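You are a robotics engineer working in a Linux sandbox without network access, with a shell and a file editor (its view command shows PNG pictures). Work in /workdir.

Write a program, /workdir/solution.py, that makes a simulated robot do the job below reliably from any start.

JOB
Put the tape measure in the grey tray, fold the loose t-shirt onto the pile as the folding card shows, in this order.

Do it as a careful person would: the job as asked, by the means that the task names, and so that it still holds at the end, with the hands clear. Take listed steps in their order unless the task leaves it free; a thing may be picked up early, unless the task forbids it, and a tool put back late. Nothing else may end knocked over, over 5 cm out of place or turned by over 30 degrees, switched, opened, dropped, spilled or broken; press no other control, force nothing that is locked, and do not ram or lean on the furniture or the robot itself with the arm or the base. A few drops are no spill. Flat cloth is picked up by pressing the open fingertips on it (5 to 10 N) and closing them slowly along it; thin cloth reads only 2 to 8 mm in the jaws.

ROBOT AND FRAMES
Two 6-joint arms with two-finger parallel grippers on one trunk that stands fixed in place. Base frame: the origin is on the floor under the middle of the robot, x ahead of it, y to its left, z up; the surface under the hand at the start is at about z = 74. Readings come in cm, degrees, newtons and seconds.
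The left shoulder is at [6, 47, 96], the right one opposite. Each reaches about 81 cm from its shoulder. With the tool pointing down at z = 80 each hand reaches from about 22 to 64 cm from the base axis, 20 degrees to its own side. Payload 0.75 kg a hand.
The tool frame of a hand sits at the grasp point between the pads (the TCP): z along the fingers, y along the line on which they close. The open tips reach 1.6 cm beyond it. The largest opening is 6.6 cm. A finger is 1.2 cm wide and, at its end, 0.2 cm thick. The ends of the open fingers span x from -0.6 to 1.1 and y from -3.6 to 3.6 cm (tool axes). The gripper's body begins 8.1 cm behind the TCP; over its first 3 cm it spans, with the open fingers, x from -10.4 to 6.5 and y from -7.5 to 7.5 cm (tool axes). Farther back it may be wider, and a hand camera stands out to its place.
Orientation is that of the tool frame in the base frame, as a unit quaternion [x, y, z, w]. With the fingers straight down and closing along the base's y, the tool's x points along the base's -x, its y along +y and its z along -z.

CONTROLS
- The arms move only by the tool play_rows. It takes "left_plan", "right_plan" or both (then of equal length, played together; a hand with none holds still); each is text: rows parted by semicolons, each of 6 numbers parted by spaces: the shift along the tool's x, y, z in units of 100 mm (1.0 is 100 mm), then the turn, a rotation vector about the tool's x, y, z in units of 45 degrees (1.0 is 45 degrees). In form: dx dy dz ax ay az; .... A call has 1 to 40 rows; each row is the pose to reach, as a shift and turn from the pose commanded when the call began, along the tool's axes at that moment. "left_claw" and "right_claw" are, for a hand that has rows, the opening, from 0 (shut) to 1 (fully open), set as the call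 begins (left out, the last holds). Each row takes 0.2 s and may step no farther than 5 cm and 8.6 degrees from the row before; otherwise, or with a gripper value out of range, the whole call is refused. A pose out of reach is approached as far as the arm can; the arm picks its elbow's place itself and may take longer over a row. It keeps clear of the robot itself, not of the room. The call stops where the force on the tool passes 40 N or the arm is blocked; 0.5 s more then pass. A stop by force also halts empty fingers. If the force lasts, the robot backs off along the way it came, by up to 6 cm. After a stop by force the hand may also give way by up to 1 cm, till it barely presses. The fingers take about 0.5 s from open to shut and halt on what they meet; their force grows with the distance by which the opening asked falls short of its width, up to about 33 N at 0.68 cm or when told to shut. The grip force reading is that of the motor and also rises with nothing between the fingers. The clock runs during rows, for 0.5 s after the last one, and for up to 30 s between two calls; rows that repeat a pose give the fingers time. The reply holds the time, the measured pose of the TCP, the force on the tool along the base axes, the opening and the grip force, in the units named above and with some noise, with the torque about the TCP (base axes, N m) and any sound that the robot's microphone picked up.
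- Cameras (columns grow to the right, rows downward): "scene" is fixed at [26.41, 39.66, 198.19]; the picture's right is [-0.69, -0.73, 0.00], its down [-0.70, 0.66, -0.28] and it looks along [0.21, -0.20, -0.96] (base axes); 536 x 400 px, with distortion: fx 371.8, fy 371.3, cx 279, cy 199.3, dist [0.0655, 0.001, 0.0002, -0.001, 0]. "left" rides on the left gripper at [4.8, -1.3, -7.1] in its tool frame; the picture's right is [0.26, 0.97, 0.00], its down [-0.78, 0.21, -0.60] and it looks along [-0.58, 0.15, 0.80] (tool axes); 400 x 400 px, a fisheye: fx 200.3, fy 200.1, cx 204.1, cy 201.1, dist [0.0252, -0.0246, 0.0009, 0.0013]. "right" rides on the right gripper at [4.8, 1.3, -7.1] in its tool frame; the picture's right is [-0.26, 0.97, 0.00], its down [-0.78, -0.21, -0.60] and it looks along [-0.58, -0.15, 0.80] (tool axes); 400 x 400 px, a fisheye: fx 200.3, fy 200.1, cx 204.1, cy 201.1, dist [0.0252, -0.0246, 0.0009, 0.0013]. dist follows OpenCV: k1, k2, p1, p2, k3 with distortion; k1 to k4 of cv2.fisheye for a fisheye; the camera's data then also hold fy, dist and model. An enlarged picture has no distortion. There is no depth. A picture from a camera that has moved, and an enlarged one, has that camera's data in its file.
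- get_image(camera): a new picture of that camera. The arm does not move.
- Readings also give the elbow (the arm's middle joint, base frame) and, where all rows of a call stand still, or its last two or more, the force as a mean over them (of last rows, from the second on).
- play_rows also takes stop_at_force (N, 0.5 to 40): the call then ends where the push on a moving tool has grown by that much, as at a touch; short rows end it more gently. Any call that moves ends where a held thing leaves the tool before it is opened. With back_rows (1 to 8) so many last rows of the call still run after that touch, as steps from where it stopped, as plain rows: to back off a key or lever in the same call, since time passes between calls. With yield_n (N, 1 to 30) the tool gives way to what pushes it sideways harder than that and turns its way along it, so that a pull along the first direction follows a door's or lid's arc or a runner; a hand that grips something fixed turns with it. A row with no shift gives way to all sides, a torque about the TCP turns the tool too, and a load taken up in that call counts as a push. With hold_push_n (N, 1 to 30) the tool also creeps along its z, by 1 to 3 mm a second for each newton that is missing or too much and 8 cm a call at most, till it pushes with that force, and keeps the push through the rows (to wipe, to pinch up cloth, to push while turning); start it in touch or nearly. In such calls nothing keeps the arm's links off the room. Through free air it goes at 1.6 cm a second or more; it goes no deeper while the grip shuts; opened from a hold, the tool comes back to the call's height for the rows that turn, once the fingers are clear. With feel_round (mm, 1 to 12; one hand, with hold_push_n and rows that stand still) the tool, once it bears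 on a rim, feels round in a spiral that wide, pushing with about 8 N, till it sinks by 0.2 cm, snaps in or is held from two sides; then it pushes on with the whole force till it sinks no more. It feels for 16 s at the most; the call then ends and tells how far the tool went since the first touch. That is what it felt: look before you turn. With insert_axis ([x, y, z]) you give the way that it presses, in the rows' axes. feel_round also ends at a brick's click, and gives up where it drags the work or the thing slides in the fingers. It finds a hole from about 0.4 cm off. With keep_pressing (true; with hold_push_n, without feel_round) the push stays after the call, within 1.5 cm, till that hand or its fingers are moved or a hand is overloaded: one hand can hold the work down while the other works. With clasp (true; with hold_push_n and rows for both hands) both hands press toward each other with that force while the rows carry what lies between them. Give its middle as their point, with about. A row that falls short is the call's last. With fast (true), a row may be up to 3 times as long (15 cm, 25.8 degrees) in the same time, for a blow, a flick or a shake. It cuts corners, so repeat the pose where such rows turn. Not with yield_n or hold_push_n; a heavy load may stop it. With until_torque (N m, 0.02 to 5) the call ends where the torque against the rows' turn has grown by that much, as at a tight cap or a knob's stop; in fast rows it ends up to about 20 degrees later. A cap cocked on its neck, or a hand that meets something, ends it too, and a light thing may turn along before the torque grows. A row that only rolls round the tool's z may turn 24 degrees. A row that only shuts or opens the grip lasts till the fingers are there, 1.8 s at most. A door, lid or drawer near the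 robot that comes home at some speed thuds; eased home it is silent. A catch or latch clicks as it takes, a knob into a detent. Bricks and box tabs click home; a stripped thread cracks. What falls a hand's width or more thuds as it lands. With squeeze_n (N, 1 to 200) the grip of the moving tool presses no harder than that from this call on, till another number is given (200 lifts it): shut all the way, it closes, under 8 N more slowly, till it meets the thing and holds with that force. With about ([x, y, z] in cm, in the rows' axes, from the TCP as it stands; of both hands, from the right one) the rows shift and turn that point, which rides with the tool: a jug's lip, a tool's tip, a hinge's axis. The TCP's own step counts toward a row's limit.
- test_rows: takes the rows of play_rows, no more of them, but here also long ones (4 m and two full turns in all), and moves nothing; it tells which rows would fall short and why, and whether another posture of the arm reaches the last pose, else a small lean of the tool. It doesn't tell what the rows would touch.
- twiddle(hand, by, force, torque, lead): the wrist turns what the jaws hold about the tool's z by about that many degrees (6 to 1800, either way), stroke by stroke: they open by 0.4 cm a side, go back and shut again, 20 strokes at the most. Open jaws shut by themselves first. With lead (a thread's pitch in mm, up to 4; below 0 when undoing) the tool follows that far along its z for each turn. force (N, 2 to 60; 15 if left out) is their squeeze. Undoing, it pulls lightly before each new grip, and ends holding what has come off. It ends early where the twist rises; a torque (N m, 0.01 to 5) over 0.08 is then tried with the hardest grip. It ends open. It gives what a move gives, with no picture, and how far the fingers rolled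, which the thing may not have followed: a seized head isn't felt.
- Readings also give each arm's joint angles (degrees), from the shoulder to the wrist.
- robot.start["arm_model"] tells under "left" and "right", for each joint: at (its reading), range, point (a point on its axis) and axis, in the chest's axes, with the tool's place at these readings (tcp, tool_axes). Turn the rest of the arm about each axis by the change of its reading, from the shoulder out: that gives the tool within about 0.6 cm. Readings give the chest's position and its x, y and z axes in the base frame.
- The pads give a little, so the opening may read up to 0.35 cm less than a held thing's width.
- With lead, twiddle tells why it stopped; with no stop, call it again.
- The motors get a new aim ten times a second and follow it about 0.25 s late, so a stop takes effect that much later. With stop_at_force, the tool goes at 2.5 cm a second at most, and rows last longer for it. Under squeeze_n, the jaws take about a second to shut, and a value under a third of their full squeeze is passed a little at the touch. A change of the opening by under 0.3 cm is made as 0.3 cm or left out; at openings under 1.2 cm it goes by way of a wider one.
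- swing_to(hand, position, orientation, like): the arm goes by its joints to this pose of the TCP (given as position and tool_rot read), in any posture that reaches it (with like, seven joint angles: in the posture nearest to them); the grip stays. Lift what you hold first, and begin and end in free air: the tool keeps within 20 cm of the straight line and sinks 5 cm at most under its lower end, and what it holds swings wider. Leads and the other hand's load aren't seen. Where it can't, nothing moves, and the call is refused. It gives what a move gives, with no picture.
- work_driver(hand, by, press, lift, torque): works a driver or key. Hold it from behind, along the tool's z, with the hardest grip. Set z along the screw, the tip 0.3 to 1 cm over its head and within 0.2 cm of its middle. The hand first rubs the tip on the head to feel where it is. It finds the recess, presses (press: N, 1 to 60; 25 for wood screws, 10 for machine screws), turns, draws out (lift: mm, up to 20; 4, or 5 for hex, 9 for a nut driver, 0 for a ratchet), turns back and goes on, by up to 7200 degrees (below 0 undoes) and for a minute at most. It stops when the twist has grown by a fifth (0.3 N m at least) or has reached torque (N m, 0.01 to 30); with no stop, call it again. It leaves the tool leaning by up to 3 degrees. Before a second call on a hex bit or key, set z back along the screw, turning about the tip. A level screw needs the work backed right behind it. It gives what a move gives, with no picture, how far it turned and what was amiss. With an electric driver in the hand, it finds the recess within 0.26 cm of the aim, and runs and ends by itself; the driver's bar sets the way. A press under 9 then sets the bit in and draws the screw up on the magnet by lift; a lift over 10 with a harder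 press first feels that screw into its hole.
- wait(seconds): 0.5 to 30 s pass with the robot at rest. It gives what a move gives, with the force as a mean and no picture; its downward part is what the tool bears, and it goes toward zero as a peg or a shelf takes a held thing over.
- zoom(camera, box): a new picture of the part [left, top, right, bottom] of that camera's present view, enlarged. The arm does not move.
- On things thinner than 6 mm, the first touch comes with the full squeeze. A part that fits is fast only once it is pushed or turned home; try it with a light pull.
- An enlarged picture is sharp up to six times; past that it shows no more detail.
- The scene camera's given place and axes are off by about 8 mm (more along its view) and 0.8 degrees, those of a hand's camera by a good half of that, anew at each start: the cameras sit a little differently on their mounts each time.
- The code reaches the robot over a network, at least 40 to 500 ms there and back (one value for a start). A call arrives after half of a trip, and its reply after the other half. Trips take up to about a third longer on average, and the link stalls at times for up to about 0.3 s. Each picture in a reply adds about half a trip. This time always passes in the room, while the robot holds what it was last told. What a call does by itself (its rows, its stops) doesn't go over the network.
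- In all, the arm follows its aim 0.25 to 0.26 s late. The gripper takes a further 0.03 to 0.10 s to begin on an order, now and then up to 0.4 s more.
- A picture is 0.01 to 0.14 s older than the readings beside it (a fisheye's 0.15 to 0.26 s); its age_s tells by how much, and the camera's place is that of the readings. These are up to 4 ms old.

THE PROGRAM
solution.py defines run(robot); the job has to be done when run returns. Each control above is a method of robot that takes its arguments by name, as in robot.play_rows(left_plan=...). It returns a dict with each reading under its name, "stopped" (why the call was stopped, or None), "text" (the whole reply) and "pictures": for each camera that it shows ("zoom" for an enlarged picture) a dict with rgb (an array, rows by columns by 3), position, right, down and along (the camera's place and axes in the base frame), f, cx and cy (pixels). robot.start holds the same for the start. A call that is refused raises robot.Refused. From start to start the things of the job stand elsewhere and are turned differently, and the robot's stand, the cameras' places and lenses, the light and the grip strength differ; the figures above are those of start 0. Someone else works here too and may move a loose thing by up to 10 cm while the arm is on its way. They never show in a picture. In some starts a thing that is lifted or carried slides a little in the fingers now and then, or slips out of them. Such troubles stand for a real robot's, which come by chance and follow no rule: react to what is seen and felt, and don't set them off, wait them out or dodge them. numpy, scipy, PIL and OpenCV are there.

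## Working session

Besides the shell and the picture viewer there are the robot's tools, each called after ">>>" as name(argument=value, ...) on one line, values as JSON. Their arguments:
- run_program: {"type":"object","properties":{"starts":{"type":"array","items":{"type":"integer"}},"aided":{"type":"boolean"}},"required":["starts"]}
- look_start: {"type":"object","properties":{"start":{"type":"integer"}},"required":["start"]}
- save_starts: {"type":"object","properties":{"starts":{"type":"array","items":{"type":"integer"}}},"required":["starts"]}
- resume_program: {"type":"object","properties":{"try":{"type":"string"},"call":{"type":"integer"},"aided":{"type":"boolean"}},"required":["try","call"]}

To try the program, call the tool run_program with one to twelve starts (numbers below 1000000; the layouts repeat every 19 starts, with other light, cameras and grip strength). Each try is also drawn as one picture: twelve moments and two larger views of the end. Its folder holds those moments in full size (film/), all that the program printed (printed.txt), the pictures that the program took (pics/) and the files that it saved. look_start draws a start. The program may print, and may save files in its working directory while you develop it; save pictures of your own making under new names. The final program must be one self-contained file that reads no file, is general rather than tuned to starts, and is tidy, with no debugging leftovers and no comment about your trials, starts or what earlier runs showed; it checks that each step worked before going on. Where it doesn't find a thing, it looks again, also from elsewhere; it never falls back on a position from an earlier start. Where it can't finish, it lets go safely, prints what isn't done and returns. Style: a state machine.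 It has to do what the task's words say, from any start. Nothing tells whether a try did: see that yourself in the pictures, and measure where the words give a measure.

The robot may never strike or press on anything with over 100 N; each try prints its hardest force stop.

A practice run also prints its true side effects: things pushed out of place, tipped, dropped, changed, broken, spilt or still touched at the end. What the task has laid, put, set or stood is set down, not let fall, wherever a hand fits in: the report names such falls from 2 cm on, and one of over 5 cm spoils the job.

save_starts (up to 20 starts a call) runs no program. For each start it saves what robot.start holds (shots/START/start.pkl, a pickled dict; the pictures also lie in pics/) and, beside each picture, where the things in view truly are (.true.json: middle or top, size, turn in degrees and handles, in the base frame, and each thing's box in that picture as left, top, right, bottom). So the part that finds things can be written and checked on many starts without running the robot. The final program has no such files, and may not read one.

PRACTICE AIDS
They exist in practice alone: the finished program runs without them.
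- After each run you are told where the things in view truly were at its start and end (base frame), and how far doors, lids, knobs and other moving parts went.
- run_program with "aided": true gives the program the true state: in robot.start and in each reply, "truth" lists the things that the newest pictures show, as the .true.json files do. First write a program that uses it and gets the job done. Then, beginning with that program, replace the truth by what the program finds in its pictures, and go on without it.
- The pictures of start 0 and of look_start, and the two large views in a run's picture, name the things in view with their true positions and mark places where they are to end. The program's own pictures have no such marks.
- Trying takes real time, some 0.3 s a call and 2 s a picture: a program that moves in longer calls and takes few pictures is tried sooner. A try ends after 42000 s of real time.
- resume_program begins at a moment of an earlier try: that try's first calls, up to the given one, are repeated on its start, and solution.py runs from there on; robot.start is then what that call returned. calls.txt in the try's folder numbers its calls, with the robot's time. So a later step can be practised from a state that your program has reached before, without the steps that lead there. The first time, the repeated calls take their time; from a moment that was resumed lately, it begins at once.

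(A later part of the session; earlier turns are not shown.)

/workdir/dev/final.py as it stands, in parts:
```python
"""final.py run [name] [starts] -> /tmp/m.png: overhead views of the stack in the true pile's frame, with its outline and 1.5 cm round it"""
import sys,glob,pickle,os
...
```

>>> run_program(starts=[79,80,81,82,83,84,85,86,87,88,89,90], aided=true)

```text
start 79: the program ran to its end; ended at 275 s after 158 calls; force stops 1, the hardest at 46 N; side effects: none; picture: runs/025_start79/film.png
truly, at the start (base frame, cm): tape measure middle [30.3, -22.2, 74.9], turned -56.0 degrees; works tray top [49.6, -28.9, 74.4], turned -79.0 degrees; blue t-shirt middle [49.1, 9.0, 74.2], its own corners (two of the hem, then the upper outer ends) [[24.3, 23.2, 74.2], [27.8, -9.9, 74.2], [63.2, -14.9, 74.3], [57.9, 35.3, 74.3]], the middle of its top edge [69.3, 11.2, 74.2], 100% lying open; grey tray middle [49.6, -28.9, 75.0], turned -79.0 degrees
truly, at the end (base frame, cm): tape measure middle [49.7, -29.2, 75.3], turned -48.0 degrees; works tray top [49.3, -29.0, 74.4], turned -79.0 degrees; blue t-shirt middle [43.3, 48.1, 79.8], its own corners (two of the hem, then the upper outer ends) [[53.1, 52.0, 78.3], [50.2, 41.7, 79.1], [47.7, 52.8, 80.3], [49.5, 41.8, 80.9]], the middle of its top edge [54.1, 45.3, 78.3], 26% lying open; folded blue t-shirt middle [44.6, 48.5, 77.1], turned -94.0 degrees; folded blue t-shirt middle [44.5, 47.8, 75.0], turned -94.0 degrees
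Done.

start 80: the program ran to its end; ended at 252 s after 147 calls; force stops 0; side effects: none; picture: runs/025_start80/film.png
truly, at the start (base frame, cm): tape measure middle [36.2, -20.1, 74.9], turned -60.0 degrees; works tray top [47.7, -25.5, 74.4], turned -70.0 degrees; blue t-shirt middle [49.1, 9.0, 74.2], its own corners (two of the hem, then the upper outer ends) [[24.3, 23.2, 74.2], [27.8, -9.9, 74.2], [63.2, -14.9, 74.3], [57.9, 35.3, 74.3]], the middle of its top edge [69.3, 11.2, 74.2], 100% lying open; grey tray middle [47.7, -25.5, 75.0], turned -70.0 degrees; folded blue t-shirt middle [40.0, 49.2, 77.1], turned -76.0 degrees; folded blue t-shirt middle [39.8, 50.1, 75.0], turned -79.0 degrees
truly, at the end (base frame, cm): tape measure middle [48.3, -25.4, 75.3], turned -16.0 degrees; works tray top [47.7, -25.5, 74.4], turned -70.0 degrees; blue t-shirt middle [39.1, 47.4, 79.7], its own corners (two of the hem, then the upper outer ends) [[47.5, 54.0, 78.9], [48.9, 46.0, 78.7], [42.2, 54.3, 79.8], [46.7, 42.8, 80.9]], the middle of its top edge [50.4, 48.7, 78.3], 25% lying open; folded blue t-shirt middle [40.3, 48.4, 77.1], turned -73.0 degrees; folded blue t-shirt middle [40.2, 48.7, 75.0], turned -74.0 degrees
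Done.

start 81: the program ran to its end; ended at 223 s after 147 calls; force stops 0; side effects: none; picture: runs/025_start81/film.png
truly, at the start (base frame, cm): tape measure middle [37.9, -13.0, 74.9], turned -79.0 degrees; works tray top [48.1, -25.9, 74.4], turned -102.0 degrees; blue t-shirt middle [49.1, 9.0, 74.2], its own corners (two of the hem, then the upper outer ends) [[24.3, 23.2, 74.2], [27.8, -9.9, 74.2], [63.2, -14.9, 74.3], [57.9, 35.3, 74.3]], the middle of its top edge [69.3, 11.2, 74.2], 100% lying open; grey tray middle [48.1, -25.9, 75.0], turned -102.0 degrees
truly, at the end (base frame, cm): tape measure middle [48.3, -26.1, 75.3], turned -39.0 degrees; works tray top [48.1, -25.9, 74.4], turned -102.0 degrees; blue t-shirt middle [40.6, 48.8, 79.7], its own corners (two of the hem, then the upper outer ends) [[47.9, 55.2, 79.4], [50.5, 46.1, 78.8], [43.9, 55.0, 80.1], [47.2, 43.9, 81.5]], the middle of its top edge [51.8, 51.1, 78.3], 26% lying open; folded blue t-shirt middle [41.6, 49.3, 77.1], turned -74.0 degrees; folded blue t-shirt middle [41.5, 49.6, 75.0], turned -74.0 degrees
Done.

start 82: the program ran to its end; ended at 260 s after 163 calls; force stops 1, the hardest at 40 N; side effects: none; picture: runs/025_start82/film.png
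truly, at the start (base frame, cm): tape measure middle [33.6, -13.8, 74.9], turned -31.0 degrees; works tray top [41.9, -29.5, 74.4], turned -100.0 degrees; blue t-shirt middle [49.1, 9.0, 74.2], its own corners (two of the hem, then the upper outer ends) [[24.3, 23.2, 74.2], [27.8, -9.9, 74.2], [63.2, -14.9, 74.3], [57.9, 35.3, 74.3]], the middle of its top edge [69.3, 11.2, 74.2], 100% lying open; grey tray middle [41.9, -29.5, 75.0], turned -100.0 degrees
truly, at the end (base frame, cm): tape measure middle [41.8, -29.7, 75.3], turned 21.0 degrees; works tray top [41.9, -29.5, 74.4], turned -100.0 degrees; blue t-shirt middle [47.8, 48.7, 79.6], its own corners (two of the hem, then the upper outer ends) [[55.1, 56.1, 79.4], [58.4, 45.6, 79.6], [51.0, 54.1, 79.0], [55.0, 45.5, 81.4]], the middle of its top edge [57.3, 52.4, 78.7], 26% lying open; folded blue t-shirt middle [49.6, 49.4, 77.1], turned -68.0 degrees; folded blue t-shirt middle [49.3, 49.0, 75.0], turned -69.0 degrees; grey tray middle [41.9, -29.5, 75.0], turned -100.0 degrees
Done.

start 83: the program ran to its end; ended at 247 s after 155 calls; force stops 0; side effects: none; picture: runs/025_start83/film.png
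truly, at the start (base frame, cm): tape measure middle [34.0, -14.2, 74.9], turned -69.0 degrees; works tray top [36.0, -26.8, 74.4], turned -112.0 degrees; blue t-shirt middle [49.1, 9.0, 74.2], its own corners (two of the hem, then the upper outer ends) [[24.3, 23.2, 74.2], [27.8, -9.9, 74.2], [63.2, -14.9, 74.3], [57.9, 35.3, 74.3]], the middle of its top edge [69.3, 11.2, 74.2], 100% lying open; grey tray middle [36.0, -26.8, 75.0], turned -112.0 degrees
truly, at the end (base frame, cm): tape measure middle [35.8, -27.1, 75.3], turned -11.0 degrees; works tray top [36.0, -26.8, 74.4], turned -112.0 degrees; blue t-shirt middle [39.5, 44.8, 79.6], its own corners (two of the hem, then the upper outer ends) [[49.6, 49.8, 78.8], [47.4, 38.4, 79.2], [44.9, 50.2, 79.7], [44.3, 37.8, 80.9]], the middle of its top edge [50.8, 43.4, 78.3], 27% lying open; folded blue t-shirt middle [41.0, 44.9, 77.1], turned -95.0 degrees; folded blue t-shirt middle [41.2, 44.2, 75.0], turned -96.0 degrees; grey tray middle [36.0, -26.8, 75.0], turned -112.0 degrees
Done.

start 84: the program ran to its end; ended at 284 s after 165 calls; force stops 0; side effects: none; picture: runs/025_start84/film.png
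truly, at the start (base frame, cm): tape measure middle [37.8, -13.8, 74.9], turned -42.0 degrees; works tray top [38.1, -28.0, 74.4], turned -111.0 degrees; blue t-shirt middle [49.1, 9.0, 74.2], its own corners (two of the hem, then the upper outer ends) [[24.3, 23.2, 74.2], [27.8, -9.9, 74.2], [63.2, -14.9, 74.3], [57.9, 35.3, 74.3]], the middle of its top edge [69.3, 11.2, 74.2], 100% lying open; grey tray middle [38.1, -28.0, 75.0], turned -111.0 degrees
truly, at the end (base frame, cm): tape measure middle [37.7, -28.4, 75.3], turned 24.0 degrees; works tray top [38.1, -28.0, 74.4], turned -111.0 degrees; blue t-shirt middle [40.0, 46.1, 79.6], its own corners (two of the hem, then the upper outer ends) [[48.4, 52.8, 79.1], [49.0, 41.8, 79.1], [45.6, 52.2, 79.6], [45.6, 39.6, 80.9]], the middle of its top edge [51.6, 45.7, 78.3], 27% lying open; folded blue t-shirt middle [42.2, 45.9, 77.1], turned -91.0 degrees; folded blue t-shirt middle [42.1, 45.6, 75.0], turned -91.0 degrees
Done.

start 85: the program ran to its end; ended at 221 s after 147 calls; force stops 0; side effects: none; picture: runs/025_start85/film.png
truly, at the start (base frame, cm): tape measure middle [38.1, -13.7, 74.9], turned -45.0 degrees; works tray top [36.2, -27.4, 74.4], turned -67.0 degrees; blue t-shirt middle [49.1, 9.0, 74.2], its own corners (two of the hem, then the upper outer ends) [[24.3, 23.2, 74.2], [27.8, -9.9, 74.2], [63.2, -14.9, 74.3], [57.9, 35.3, 74.3]], the middle of its top edge [69.3, 11.2, 74.2], 100% lying open; grey tray middle [36.2, -27.4, 75.0], turned -67.0 degrees; folded blue t-shirt middle [41.4, 46.1, 77.1], turned -89.0 degrees
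truly, at the end (base frame, cm): tape measure middle [36.0, -27.4, 75.3], turned -104.0 degrees; works tray top [36.2, -27.4, 74.4], turned -67.0 degrees; blue t-shirt middle [40.7, 44.7, 79.7], its own corners (two of the hem, then the upper outer ends) [[51.3, 49.8, 79.1], [50.5, 39.6, 79.4], [43.7, 51.3, 79.5], [45.5, 38.4, 80.7]], the middle of its top edge [51.7, 44.1, 78.7], 25% lying open; grey tray middle [36.2, -27.4, 75.0], turned -67.0 degrees; folded blue t-shirt middle [42.7, 45.2, 77.1], turned -85.0 degrees
Done.

start 86: the program ran to its end; ended at 267 s after 155 calls; force stops 0; side effects: none; picture: runs/025_start86/film.png
truly, at the start (base frame, cm): tape measure middle [37.9, -15.7, 74.9], turned -52.0 degrees; works tray top [39.1, -27.3, 74.4], turned -106.0 degrees; blue t-shirt middle [49.1, 9.0, 74.2], its own corners (two of the hem, then the upper outer ends) [[24.3, 23.2, 74.2], [27.8, -9.9, 74.2], [63.2, -14.9, 74.3], [57.9, 35.3, 74.3]], the middle of its top edge [69.3, 11.2, 74.2], 100% lying open; grey tray middle [39.1, -27.3, 75.0], turned -106.0 degrees
truly, at the end (base frame, cm): tape measure middle [38.9, -27.2, 75.3], turned 15.0 degrees; works tray top [39.1, -27.3, 74.4], turned -106.0 degrees; blue t-shirt middle [39.4, 46.9, 79.6], its own corners (two of the hem, then the upper outer ends) [[50.3, 52.1, 78.3], [46.5, 40.2, 78.6], [44.9, 49.9, 79.4], [44.2, 40.6, 80.5]], the middle of its top edge [50.0, 42.7, 78.3], 28% lying open; folded blue t-shirt middle [40.8, 46.7, 77.1], turned -104.0 degrees; grey tray middle [39.1, -27.3, 75.0], turned -106.0 degrees; folded blue t-shirt middle [40.9, 45.7, 75.0], turned -103.0 degrees
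Done.

start 87: the program ran to its end; ended at 223 s after 148 calls; force stops 1, the hardest at 40 N; side effects: none; picture: runs/025_start87/film.png
truly, at the start (base frame, cm): tape measure middle [32.3, -16.9, 74.9], turned -70.0 degrees; works tray top [33.7, -28.7, 74.4], turned -78.0 degrees; blue t-shirt middle [49.1, 9.0, 74.2], its own corners (two of the hem, then the upper outer ends) [[24.3, 23.2, 74.2], [27.8, -9.9, 74.2], [63.2, -14.9, 74.3], [57.9, 35.3, 74.3]], the middle of its top edge [69.3, 11.2, 74.2], 100% lying open; grey tray middle [33.7, -28.7, 75.0], turned -78.0 degrees
truly, at the end (base frame, cm): tape measure middle [33.5, -28.8, 75.3], turned -155.0 degrees; works tray top [33.7, -28.7, 74.4], turned -78.0 degrees; blue t-shirt middle [41.7, 48.2, 79.7], its own corners (two of the hem, then the upper outer ends) [[50.8, 54.1, 78.5], [50.8, 45.0, 79.2], [45.5, 53.4, 79.2], [47.1, 42.9, 81.5]], the middle of its top edge [52.8, 48.9, 78.4], 26% lying open; folded blue t-shirt middle [43.4, 48.9, 77.1], turned -82.0 degrees; folded blue t-shirt middle [43.4, 49.5, 75.0], turned -83.0 degrees; grey tray middle [33.7, -28.7, 75.0], turned -78.0 degrees
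Done.

start 88: the program ran to its end; ended at 286 s after 165 calls; force stops 1, the hardest at 40 N; side effects: none; picture: runs/025_start88/film.png
truly, at the start (base frame, cm): tape measure middle [34.1, -13.6, 74.9], turned -41.0 degrees; works tray top [44.3, -25.5, 74.4], turned -70.0 degrees; blue t-shirt middle [49.1, 9.0, 74.2], its own corners (two of the hem, then the upper outer ends) [[24.3, 23.2, 74.2], [27.8, -9.9, 74.2], [63.2, -14.9, 74.3], [57.9, 35.3, 74.3]], the middle of its top edge [69.3, 11.2, 74.2], 100% lying open; grey tray middle [44.3, -25.5, 75.0], turned -70.0 degrees
truly, at the end (base frame, cm): tape measure middle [44.4, -25.6, 75.3], turned 28.0 degrees; works tray top [44.3, -25.5, 74.4], turned -70.0 degrees; blue t-shirt middle [42.5, 48.1, 79.7], its own corners (two of the hem, then the upper outer ends) [[52.9, 50.9, 78.8], [49.6, 40.4, 79.0], [47.6, 50.6, 79.5], [47.8, 42.1, 81.0]], the middle of its top edge [53.4, 45.1, 78.3], 27% lying open; folded blue t-shirt middle [44.4, 47.7, 77.1], turned -101.0 degrees; folded blue t-shirt middle [44.5, 46.7, 75.0], turned -101.0 degrees
Done.

start 89: the program ran to its end; ended at 307 s after 150 calls; force stops 0; side effects: none; picture: runs/025_start89/film.png
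truly, at the start (base frame, cm): tape measure middle [28.7, -18.5, 74.9], turned -78.0 degrees; works tray top [48.2, -28.9, 74.4], turned -59.0 degrees; blue t-shirt middle [49.1, 9.0, 74.2], its own corners (two of the hem, then the upper outer ends) [[24.3, 23.2, 74.2], [27.8, -9.9, 74.2], [63.2, -14.9, 74.3], [57.9, 35.3, 74.3]], the middle of its top edge [69.3, 11.2, 74.2], 100% lying open; grey tray middle [48.2, -28.9, 75.0], turned -59.0 degrees
truly, at the end (base frame, cm): tape measure middle [48.4, -28.8, 75.3], turned -18.0 degrees; works tray top [48.2, -28.9, 74.4], turned -59.0 degrees; blue t-shirt middle [43.6, 47.2, 79.5], its own corners (two of the hem, then the upper outer ends) [[52.5, 54.5, 78.6], [52.7, 41.1, 79.3], [46.9, 54.0, 79.4], [49.2, 40.5, 80.9]], the middle of its top edge [55.1, 47.1, 78.3], 27% lying open; folded blue t-shirt middle [44.7, 47.6, 77.1], turned -85.0 degrees; folded blue t-shirt middle [44.7, 47.8, 75.0], turned -84.0 degrees
Done.

start 90: the program ran to its end; ended at 298 s after 155 calls; force stops 0; side effects: none; picture: runs/025_start90/film.png
truly, at the start (base frame, cm): tape measure middle [30.6, -15.7, 74.9], turned -79.0 degrees; works tray top [43.6, -26.7, 74.4], turned -72.0 degrees; blue t-shirt middle [49.1, 9.0, 74.2], its own corners (two of the hem, then the upper outer ends) [[24.3, 23.2, 74.2], [27.8, -9.9, 74.2], [63.2, -14.9, 74.3], [57.9, 35.3, 74.3]], the middle of its top edge [69.3, 11.2, 74.2], 100% lying open; grey tray middle [43.6, -26.7, 75.0], turned -72.0 degrees
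truly, at the end (base frame, cm): tape measure middle [43.6, -26.6, 75.3], turned -21.0 degrees; blue t-shirt middle [37.5, 46.3, 79.6], its own corners (two of the hem, then the upper outer ends) [[47.0, 51.0, 78.6], [45.9, 41.0, 79.8], [42.2, 51.3, 79.4], [42.1, 39.3, 81.6]], the middle of its top edge [48.8, 43.8, 78.3], 27% lying open; folded blue t-shirt middle [38.8, 46.7, 77.1], turned -96.0 degrees; folded blue t-shirt middle [39.0, 46.0, 75.0], turned -97.0 degrees
Done.
```

```bash
cd /workdir; for d in runs/025_start*; do echo -n "${d##*start}: "; grep -E "shoulders|true pile|steered|beyond|passed its" $d/log.txt | sed -E 's/ +/ /g; s/.*steered (\S+).*/>\1/; s/shoulders \[ ?(\S+) (\S+) .*/sh \1 \2/; s/true pile/P/; s/ hem.*//; s/.*(#[0-9]+).*limit.*/STOP\1/' | tr '\n' ' '; echo; done; K=12 python3 dev/final.py 025; grep -B3 -A3 "passed its" runs/025_start79/log.txt | cut -c1-250
```

```text
79: STOP#66  sh 9.3 7.8  P [ 1.1 -0.2] 0.0 neck [13.1 -0.8] >-2.9  sh 9.3 8.5  P [ 1.1 -0.2] 0.0 neck [12.6 -1.6] >-4.5  sh 9. 9.2  P [ 1.1 -0.2] 0.0 neck [11.5 -2.3]  beyond [1.6 0.9] 
80:  sh 6.9 9.3  P [1.2 0.3] -0.0 neck [13.4 -3.5] >4.4  sh 8. 9.  P [1.2 0.3] -0.0 neck [12.8 -2.3] >6.2  sh 8.6 8.7  P [1.2 0.3] -0.0 neck [12.2 -1.6]  beyond [ 1.6 -0.2] 
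81:  sh 8.8 7.3  P [ 0.3 -0.1] 0.2 neck [12.8 0.4] >-2.8  sh 9.2 7.9  P [ 0.3 -0.1] 0.2 neck [12.1 -0.3] >-5.3  sh 8.9 8.4  P [ 0.3 -0.1] 0.2 neck [11.4 -0.9]  beyond [ 1.4 -0.2] 
82: STOP#44  sh 9.5 9.2  P [0.6 0.5] 0.3 neck [12.5 1.1] >-0.5  sh 9.7 9.3  P [0.6 0.5] 0.3 neck [11.1 1. ] >-1.3  sh 9.5 9.5  P [0.6 0.5] 0.3 neck [9.9 0.8]  beyond [1.8 0.9] 
83:  sh 8.5 8.  P [ 0.9 -0.1] 0.8 neck [13.2 -0.2] >-0.9  sh 9.2 8.6  P [ 0.9 -0.1] 0.8 neck [12.8 -0.1] >-2.0  sh 9.3 9.  P [ 0.9 -0.1] 0.8 neck [11.6 -0.4]  beyond [ 1.6 -0.3] 
84:  sh 7.2 9.3  P [ 1.1 -0.2] -0.4 neck [13.5 -2.2] >3.9  sh 8.5 9.1  P [ 1. -0.3] -0.4 neck [12.8 -0.7] >5.0  sh 8.9 8.8  P [ 1. -0.3] -0.4 neck [11.6 -0.2]  beyond [1.5 0.1] 
85:  sh 7.8 8.6  P [1.3 0.2] -0.1 neck [13.4 -1.9] >1.5  sh 8.5 8.4  P [1.3 0.2] -0.1 neck [12.2 -1.3] >1.3  sh 8.4 8.6  P [1.3 0.2] -0.1 neck [11.2 -1.4]  beyond [ 1.5 -0.6] 
86:  sh 9.3 8.8  P [1.2 0.3] -0.1 neck [13.3 -1.2] >-0.9  sh 9.7 9.6  P [1.2 0.3] -0.1 neck [13. -1.] >-1.1  sh 9.9 9.8  P [1.2 0.3] -0.1 neck [11.9 -1.1]  beyond [1.7 0.5] 
87: STOP#56  sh 8.9 7.7  P [ 1.2 -0.4] 0.1 neck [13.6 -0.6] >-2.2  sh 8.4 8.5  P [ 1.2 -0.4] 0.1 neck [12.4 -1.4] >-2.0  sh 8.6 8.6  P [ 1.2 -0.4] 0.1 neck [11.3 -1.4]  beyond [ 1.4 -0.2] 
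88: STOP#75  sh 8.6 8.1  P [ 1.6 -0.5] 0.1 neck [13.7 -0.4] >-0.9  sh 9.6 8.6  P [ 1.6 -0.5] 0.1 neck [13.3 -0.7] >-2.7  sh 9.2 9.2  P [ 1.6 -0.5] 0.1 neck [11.8 -1.5]  beyond [1.6 0.1] 
89:  sh 10. 7.3  P [1. 0.] -0.1 neck [14.1 0.8] >-5.0  sh 9.3 8.4  P [1. 0.] -0.1 neck [12.8 -0.6] >-6.6  sh 9.5 9.1  P [1. 0.] -0.1 neck [12.2 -1.4]  beyond [1.5 0.3] 
90:  sh 8.8 8.5  P [ 1.4 -0.3] 0.0 neck [13.7 -1.6] >-0.6  sh 9.3 8.4  P [ 1.4 -0.3] 0.0 neck [13.1 -1.2] >-2.2  sh 8.8 8.9  P [ 1.4 -0.3] 0.0 neck [12.5 -2. ]  beyond [ 1.5 -0.1] 
  seen [ 60.1 -15.4  74. ] 95.3 [6.  9.3] | centre=[53.7,7.7,74.5] corners=[[43.1,-16.3,75.3],[65.5,-14.4,75.0],[62.6,28.4,74.5],[32.4,16.1,74.2]] top_z=76.1 lies_open=0.73 neck=[55.4,27.7,74.2]
== fold_near_side #61 t=103.7 real=984
  #65 pressed | l [34.1 17.1 74. ] F[-5  5 15] w4.54 | r [ 44.9 -14.8  74.5] F[-6 -5 16] w4.59
  ! #66 play_rows stopped in row 1 (right hand): the force on the tool passed its limit at 46 N (the readings are from after the stop); the commanded pose is now the me l [34.3 16.9 74.1] F[ 2 -2  4] w0.29 r [ 45.  -14.8  74.5] F[ 4  4 -1] w3.87
  #67 closed | l [34.3 16.9 74.1] F[ 2 -2  3] w0.29 | r [ 44.9 -14.9  74.5] F[ 0 -1  2] w0.25
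  #67 pinched {l:[34.9 22.9] r:[ 1.8 15.4]} | l [34.3 16.9 74.1] F[ 2 -2  3] w0.29 | r [ 44.9 -14.9  74.5] F[ 0 -1  2] w0.25
  #69 folded | l [55.9 19.8 76.6] F[-16   2   3] w0.29 | r [ 56.  -13.6  76. ] F[-5 -1  2] w0.23
```

View /tmp/m.png

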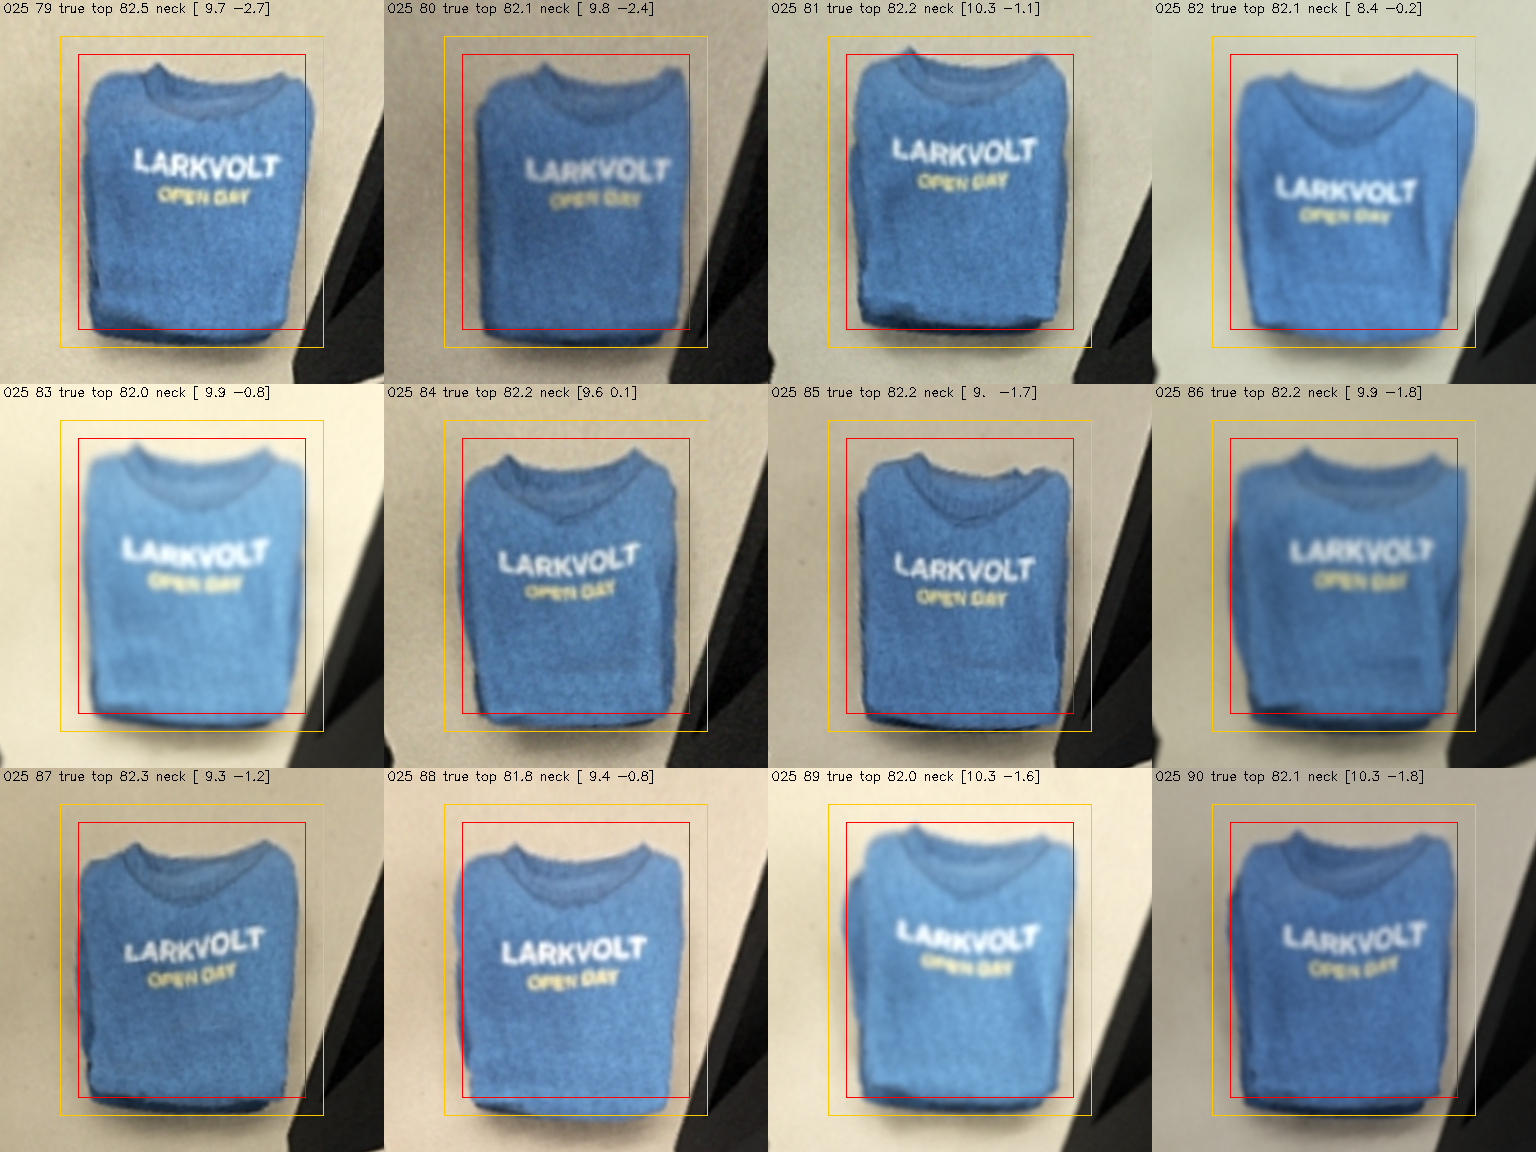

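```bash
cd /workdir && wc -l src/* && cat src/a_base.py src/b_arms.py
```

```text
  179 src/a_base.py
  196 src/b_arms.py
  319 src/c_vision.py
  580 src/d_job.py
    3 src/e_run.py
 1277 total
"""Put the tape measure in the tray, then fold the loose t-shirt onto the pile.

The shirt is folded as the card shows: face down, sides and sleeves in, hem up
to the collar, turned over onto the pile. The last step takes both hands, so the
pile is slid to where both reach it and is put back in its place afterwards.

Lengths are in cm and angles in degrees, in the robot's base frame.
"""
from collections import Counter

import cv2
import numpy as np
from scipy import ndimage
from scipy.optimize import least_squares
from scipy.spatial.transform import Rotation

HANDS = ("left", "right")
SIDE = {"left": 1, "right": -1}
UP = np.array([0.0, 0.0, 1.0])
TABLE = 74.0
FLAT_CLOTH = TABLE + 0.3

# The arms: link lengths, the fingertips in the tool frame, the largest opening.
UPPER_ARM, ELBOW_OFFSET = np.hypot(30, 6), np.degrees(np.arctan2(6, 30))
FOREARM, HAND = 30.0, 20.0
TIP = np.array([0.0, 0.0, 1.6])
OPEN = 6.6
ROLL_RANGE = 167

# The things. The shirt's half outline runs from the hem's corner to the neck,
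# as (distance from the hem, distance from the middle line).
TAPE_WIDTH, TAPE_HEIGHT = 5.0, 1.8
TRAY_SIZE, TRAY_HEIGHT, TRAY_FLOOR = (11.0, 9.0), 2.0, 0.4
PILE_LENGTH, PILE_WIDTH, PILE_HEIGHT = 22.9, 18.9, 4.2
PILE_LEVEL, STACK_LEVEL = 2.7, 3.8  # the height of its outline, without and with the shirt
PILE_OFFSET, PILE_DRAG = 1.2, 9.0  # its middle lies so far toward the collar; it bears at about this radius
HEM_CORNER, CUFF_TOP, SHOULDER = (0.0, 16.65), (34.2, 25.5), (41.2, 14.4)
COLLAR = [(44.0, 6.6), (45.3, 5.4), (43.9, 2.8), (43.5, 0.0)]
SHIRT_HALF = [HEM_CORNER, (26.4, 16.6), (24.9, 20.3), CUFF_TOP, SHOULDER] + COLLAR
SHIRT_LENGTH = 43.5


class GiveUp(Exception):
    """The job cannot be carried on."""


# ---------------------------------------------------------------- geometry

def vec(*numbers):
    return np.array(numbers, float)


def at(point, z):
    return vec(point[0], point[1], z)


def toward(heading):
    return vec(np.cos(np.radians(heading)), np.sin(np.radians(heading)), 0)


def heading_of(direction):
    return np.degrees(np.arctan2(direction[1], direction[0]))


def wrap(angle):
    return (angle + 180) % 360 - 180


def turn(axis, angle):
    return Rotation.from_euler(axis, angle, degrees=True)


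def pointing(heading, slope=0, roll=0):
    """Tool rotation: fingers tipped from straight down toward heading, then rolled."""
    return turn("z", heading) * turn("y", 180 - slope) * turn("z", roll)


class Frame:
    """A place and heading on the table; s runs along the heading, t to its left."""

    def __init__(self, origin, heading):
        self.origin = at(origin, TABLE)
        self.heading = heading
        self.axes = np.array([toward(heading), toward(heading + 90)])

    def point(self, s, t, height=0.0):
        return self.origin + vec(s, t) @ self.axes + UP * height

    def polygon(self, corners):
        return (self.origin + np.asarray(corners) @ self.axes)[:, :2]

    def local(self, points):
        return (np.asarray(points)[..., :2] - self.origin[:2]) @ self.axes[:, :2].T

    def is_near(self, other, distance, angle):
        return abs(self.origin - other.origin).max() < distance and abs(wrap(self.heading - other.heading)) < angle


def mirrored(half):
    return [(s, -t) for s, t in half[::-1]]


def shoulder_line(t):
    """Distance from the hem to the shirt's top edge, t from the middle line."""
    return np.interp(abs(t), [COLLAR[0][1], SHOULDER[1], CUFF_TOP[1]],
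                     [COLLAR[0][0], SHOULDER[0], CUFF_TOP[0]])


def folded_half(at_hem, at_top):
    """Half outline of the shirt with that side folded in."""
    return [(0.0, at_hem), (shoulder_line(at_top), at_top)] + COLLAR


def whole_shirt():
    return SHIRT_HALF + mirrored(SHIRT_HALF)


def one_side_in(at_hem, at_top):
    return SHIRT_HALF + mirrored(folded_half(at_hem, at_top))


def strip(at_hem, at_top, length):
    """Outline of the shirt with both sides folded in, that wide at the hem and at the top."""
    half = [(s * length / SHIRT_LENGTH, t) for s, t in folded_half(at_hem / 2, at_top / 2)]
    return half + mirrored(half)


def packet(length, width):
    """Outline of a fully folded shirt about its middle; length is from the fold to the neck."""
    half = [(-length / 2, width / 2 - 1.2), (1.2 - length / 2, width / 2), (length / 2 - 1.2, width / 2)]
    half += [(s - SHIRT_LENGTH + length / 2, t) for s, t in COLLAR]
    return half + mirrored(half)


def rectangle(length, width, chamfer=1.0):
    s, t = length / 2, width / 2
    half = [(-s, t - chamfer), (chamfer - s, t), (s - chamfer, t), (s, t - chamfer)]
    return half + mirrored(half)


def distance_to_outline(points, polygon):
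    sides = np.roll(polygon, -1, 0) - polygon
    offsets = points[:, None] - polygon
    share = np.clip((offsets * sides).sum(2) / ((sides ** 2).sum(1) + 1e-9), 0, 1)
    return np.linalg.norm(offsets - share[..., None] * sides, axis=2).min(1)


def soften(misses, scale):
    """Misses in units of scale, with the large ones counting for little."""
    return np.sqrt(np.log1p((misses / scale) ** 2))


def fit_outline(points, shape, frame, sizes=()):
    """Fit shape(*sizes), lying in a frame, to edge points: frame, sizes, misfit.

    A size that the points leave open stays as it was given.
    """
    def misses(x):
        return distance_to_outline(points, Frame(x[:2], x[2]).polygon(shape(*x[3:])))

    x = np.r_[frame.origin[:2], frame.heading, sizes]
    for scale in (2.0, 0.4):
        x = least_squares(lambda x: np.r_[soften(misses(x), scale), (x[3:] - sizes) / scale / 1.5], x, max_nfev=80).x
    return Frame(x[:2], x[2]), x[3:], np.percentile(misses(x), 90)


def completed(points, polygon):
    """Edge points, with the polygon's own where a stretch of the edge was not seen."""
    own = np.vstack([np.linspace(a, b, int(2 * np.linalg.norm(b - a)) + 2)
                     for a, b in zip(polygon, np.roll(polygon, -1, 0))])
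    return np.vstack([points, own[np.linalg.norm(own[:, None] - points, axis=2).min(1) > 1.5]])


def crossing(points, through, heading):
    """How far from a point, along that heading, an outline's edge points lie."""
    along, across = Frame(through, heading).local(points).T
    along, across = along[along > 0], abs(across[along > 0])
    return np.median(along[across <= max(1.0, across.min())])


# -------------------------------------------------------------------- arms

class Arms:
    """Moves the hands. A pose is the true (fingertip position, tool rotation).

    The motors' readings are a little off; joint_error and offset are what has to
    be added to the read joint angles and to the fingertips that follow from them.
    """

    def __init__(self, robot):
        self.robot = robot
        self.state = robot.start
        chest = np.array(robot.start["chest position"], float)
        self.shoulder = {h: chest + robot.start["arm_model"][h]["point"][1] for h in HANDS}
        self.joint_error = {h: np.zeros(6) for h in HANDS}
        self.offset = {h: np.zeros(3) for h in HANDS}
        self.shut = dict.fromkeys(HANDS, False)

    def call(self, name, **arguments):
        reply = getattr(self.robot, name)(**arguments)
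        if "left_position" in reply:
            self.state = reply
        return reply

    def reading(self, hand):
        """The read pose, and the read joint angles with the same signs for both arms."""
        tool = Rotation.from_quat(self.state[hand + "_tool_rot"])
        q, sign = self.state[hand + "_joint angles"], -SIDE[hand]
        return (self.state[hand + "_position"] + tool.apply(TIP), tool,
                vec(sign * q[0], q[1], q[3], sign * q[4], q[5], sign * q[6]))

    def error(self, hand, q):
        """The shift and rotation from the read pose to the true one, at read angles q."""
        read_points, read_tool = self.links(hand, q)
        points, tool = self.links(hand, q + self.joint_error[hand])
        return points[3] - read_points[3] + self.offset[hand], tool * read_tool.inv()

    def pose(self, hand):
        tip, tool, q = self.reading(hand)
        shift, rotation = self.error(hand, q)
        return tip + shift, rotation * tool

    def as_read(self, hand, tip, tool):
        shift, rotation = self.error(hand, self.angles(hand, tip, tool) - self.joint_error[hand])
        return tip - shift, rotation.inv() * tool

    def tip(self, hand):
        return self.pose(hand)[0]

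    def rotation(self, hand):
        return self.pose(hand)[1]

    def joints(self, hand):
        return self.reading(hand)[2] + self.joint_error[hand]

    def opening(self, hand):
        return self.state[hand + "_gripper_width"]

    def links(self, hand, q):
        """Shoulder, elbow, wrist and fingertips at joint angles q, and the tool rotation."""
        waist = turn("z", q[0])
        forearm = waist * turn("y", q[1] + q[2])
        tool = forearm * turn("ZYZ", q[3:])
        shoulder = self.shoulder[hand]
        elbow = shoulder + (waist * turn("y", q[1] + ELBOW_OFFSET)).apply(UP * UPPER_ARM)
        wrist = elbow + forearm.apply(UP * FOREARM)
        return np.array([shoulder, elbow, wrist, wrist + tool.apply(UP * HAND + TIP)]), tool

    def angles(self, hand, tip, tool):
        """The waist, shoulder, elbow and three wrist angles for a pose."""
        wrist = tip - tool.apply(UP * HAND + TIP) - self.shoulder[hand]
        span = np.clip(np.linalg.norm(wrist), 1, UPPER_ARM + FOREARM - 0.01)
        bend = np.degrees(np.arccos((span ** 2 - UPPER_ARM ** 2 - FOREARM ** 2) / (2 * UPPER_ARM * FOREARM)))
        rise = np.arccos((UPPER_ARM ** 2 + span ** 2 - FOREARM ** 2) / (2 * UPPER_ARM * span))
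        upper = np.degrees(np.arctan2(np.hypot(*wrist[:2]), wrist[2]) - rise)
        forearm = turn("z", heading_of(wrist)) * turn("y", upper + bend)
        return np.r_[heading_of(wrist), upper - ELBOW_OFFSET, bend + ELBOW_OFFSET,
                     (forearm.inv() * tool).as_euler("ZYZ", degrees=True)]

    def within_reach(self, hand, tip, tool):
        q = self.angles(hand, tip, tool)
        return q[1] < 67.5 and 38 < q[2] < 175 and q[4] < 123.5

    def reaching(self, hand, tip, tool, axis=None):
        """The pose, with the tool leant outward as far as it must; about axis first, if that is given."""
        fingers, outward = tool.apply(UP), tip - self.shoulder[hand]
        about = np.cross(fingers, outward) if axis is None else axis
        about = about / np.linalg.norm(about) * np.sign(np.cross(about, fingers) @ outward)
        leans = [Rotation.from_rotvec(about * angle, degrees=True) * tool for angle in range(90)]
        for leant in leans:
            if self.within_reach(hand, tip, leant):
                return tip, leant
        if axis is None:
            raise GiveUp(f"the {hand} hand cannot reach {np.round(tip)}")
        return self.reaching(hand, tip, max(leans, key=lambda leant: leant.apply(UP) @ outward))

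    def level(self, hand, tip, closing, tilt=0, roll=90, lean=0):
        """A pose closing along that heading, with the rear fingertip lower only by tilt."""
        tool = pointing(closing, tilt, roll) * turn("y", lean)
        return self.reaching(hand, tip, tool, tool.apply([0, 1, 0]))

    def first_roll(self, hand, tip, heading, slope, sense):
        """The roll, fingers one above the other, that leaves room for half a turn in that sense."""
        angle = self.angles(hand, *self.reaching(hand, tip, pointing(heading, slope, 90)))[5]
        return 90 if -ROLL_RANGE < sense * angle <= 180 - ROLL_RANGE else -90

    def unwound(self, hand, poses):
        """The poses, one after the other, rolled only as far as the wrist goes."""
        q, result = self.joints(hand), []
        angle, last = q[5], q[5] + (180 if q[4] < 0 else 0)
        for tip, tool in poses:
            solved = self.angles(hand, tip, tool)[5]
            angle, last = angle + wrap(solved - last), solved
            result.append((tip, tool * turn("z", np.clip(angle, -ROLL_RANGE, ROLL_RANGE) - angle)))
        return result

    def play(self, ways, step=4.0, swing=8.4, opening=None, **options):
        """Take the hands through their lists of poses, together and in straight lines."""
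        rows = {h: [self.as_read(h, *self.pose(h))] for h in ways}
        for goals in zip(*([self.as_read(h, *pose) for pose in way] for h, way in ways.items())):
            legs = {h: (rows[h][-1], tip, (rows[h][-1][1].inv() * tool).as_rotvec())
                    for h, (tip, tool) in zip(ways, goals)}
            count = int(max(max(np.linalg.norm(tip - begin[0]) / step,
                                np.degrees(np.linalg.norm(rotvec)) / swing)
                            for begin, tip, rotvec in legs.values())) + 1
            for h, ((tip0, tool0), tip, rotvec) in legs.items():
                rows[h] += [(tip0 + (tip - tip0) * u, tool0 * Rotation.from_rotvec(rotvec * u))
                            for u in np.arange(1, count + 1) / count]
        if opening is not None:
            for h, width in zip(ways, np.resize(opening, 2).tolist()):
                options[h + "_claw"], self.shut[h] = width / OPEN, width == 0
        for first in range(0, len(next(iter(rows.values()))) - 1, 40):
            plans = {h + "_plan": "; ".join(self.row(r[first], pose) for pose in r[first + 1:first + 41])
                     for h, r in rows.items()}
            if self.call("play_rows", **plans, **options)["stopped"]:
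                return False
        return True

    @staticmethod
    def row(start, pose):
        (tip0, tool0), (tip, tool) = start, pose
        shift = tool0.inv().apply(tip - tool.apply(TIP) - tip0 + tool0.apply(TIP)) / 10
        rotation = (tool0.inv() * tool).as_rotvec(degrees=True) / 45
        return " ".join(f"{x:.4f}" for x in (*shift, *rotation))

    def move(self, ways, **options):
        """As play, but leaning the tools where a pose is out of reach."""
        return self.play({h: [self.reaching(h, *pose) for pose in way] for h, way in ways.items()},
                         **options)

    def shift(self, shifts, **options):
        return self.move({h: [(self.tip(h) + d, self.rotation(h))] for h, d in shifts.items()},
                         **options)

    def stay(self, hands, rows=1, **options):
        return self.play({h: [self.pose(h)] * rows for h in hands}, **options)

    def downward(self, hands):
        """Straight down in the tools' axes, for pressing on the table."""
        return [float(x) for x in np.mean([self.rotation(h).inv().apply(-UP) for h in hands], 0)]

    def travel(self, goals, **options):
        """Go through free air by the joints, so that no wrist winds up on the way."""
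        goals = {h: self.reaching(h, *pose) for h, pose in goals.items()}
        first = {h: self.joints(h) for h in goals}
        last = {h: self.angles(h, *pose) for h, pose in goals.items()}
        count = 2 + int(max(np.max(abs(last[h] - first[h]) / [10, 10, 12, 16, 14, 16]) for h in goals))
        ways = {h: [] for h in goals}
        for h in goals:
            for u in np.arange(1, count + 1) / count:
                points, tool = self.links(h, first[h] + (last[h] - first[h]) * u)
                floor = self.tip(h)[2] * (1 - u) + goals[h][0][2] * u
                ways[h].append((at(points[3], max(points[3][2], floor)), tool))
        self.play(ways, step=14, swing=25, fast=True, **options)
        for h, (tip, tool) in goals.items():
            if abs(self.joints(h) - last[h]).max() > 25:
                self.swing(h, tip + UP * 4, tool, last[h])

    def swing(self, hand, tip, tool, q):
        sign = -SIDE[hand]
        like = sign * q[0], q[1], 0, q[2], sign * q[3], q[4], sign * q[5]
        tip, tool = self.as_read(hand, tip, tool)
        self.call("swing_to", hand=hand, like=[float(x) for x in like],
                  position=(tip - tool.apply(TIP)).tolist(), orientation=tool.as_quat().tolist())

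    def sight_gap(self, hand, q, eye, points):
        """By how much the lines of sight from eye to points miss the arm at angles q."""
        shoulder, elbow, wrist, tip = self.links(hand, q)[0]
        centres = np.vstack([np.linspace(shoulder, elbow, 6), np.linspace(elbow, wrist, 6),
                             np.linspace(wrist, tip, 6)[1:]])
        radii = np.r_[[6.0] * 12, 7.0, 9.0, 8.5, 5.5, 4.0]
        rays = (points - eye) / np.linalg.norm(points - eye, axis=1)[:, None]
        gaps = np.linalg.norm(np.cross(rays[:, None], centres - eye), axis=2) - radii
        return gaps.min(1)
```

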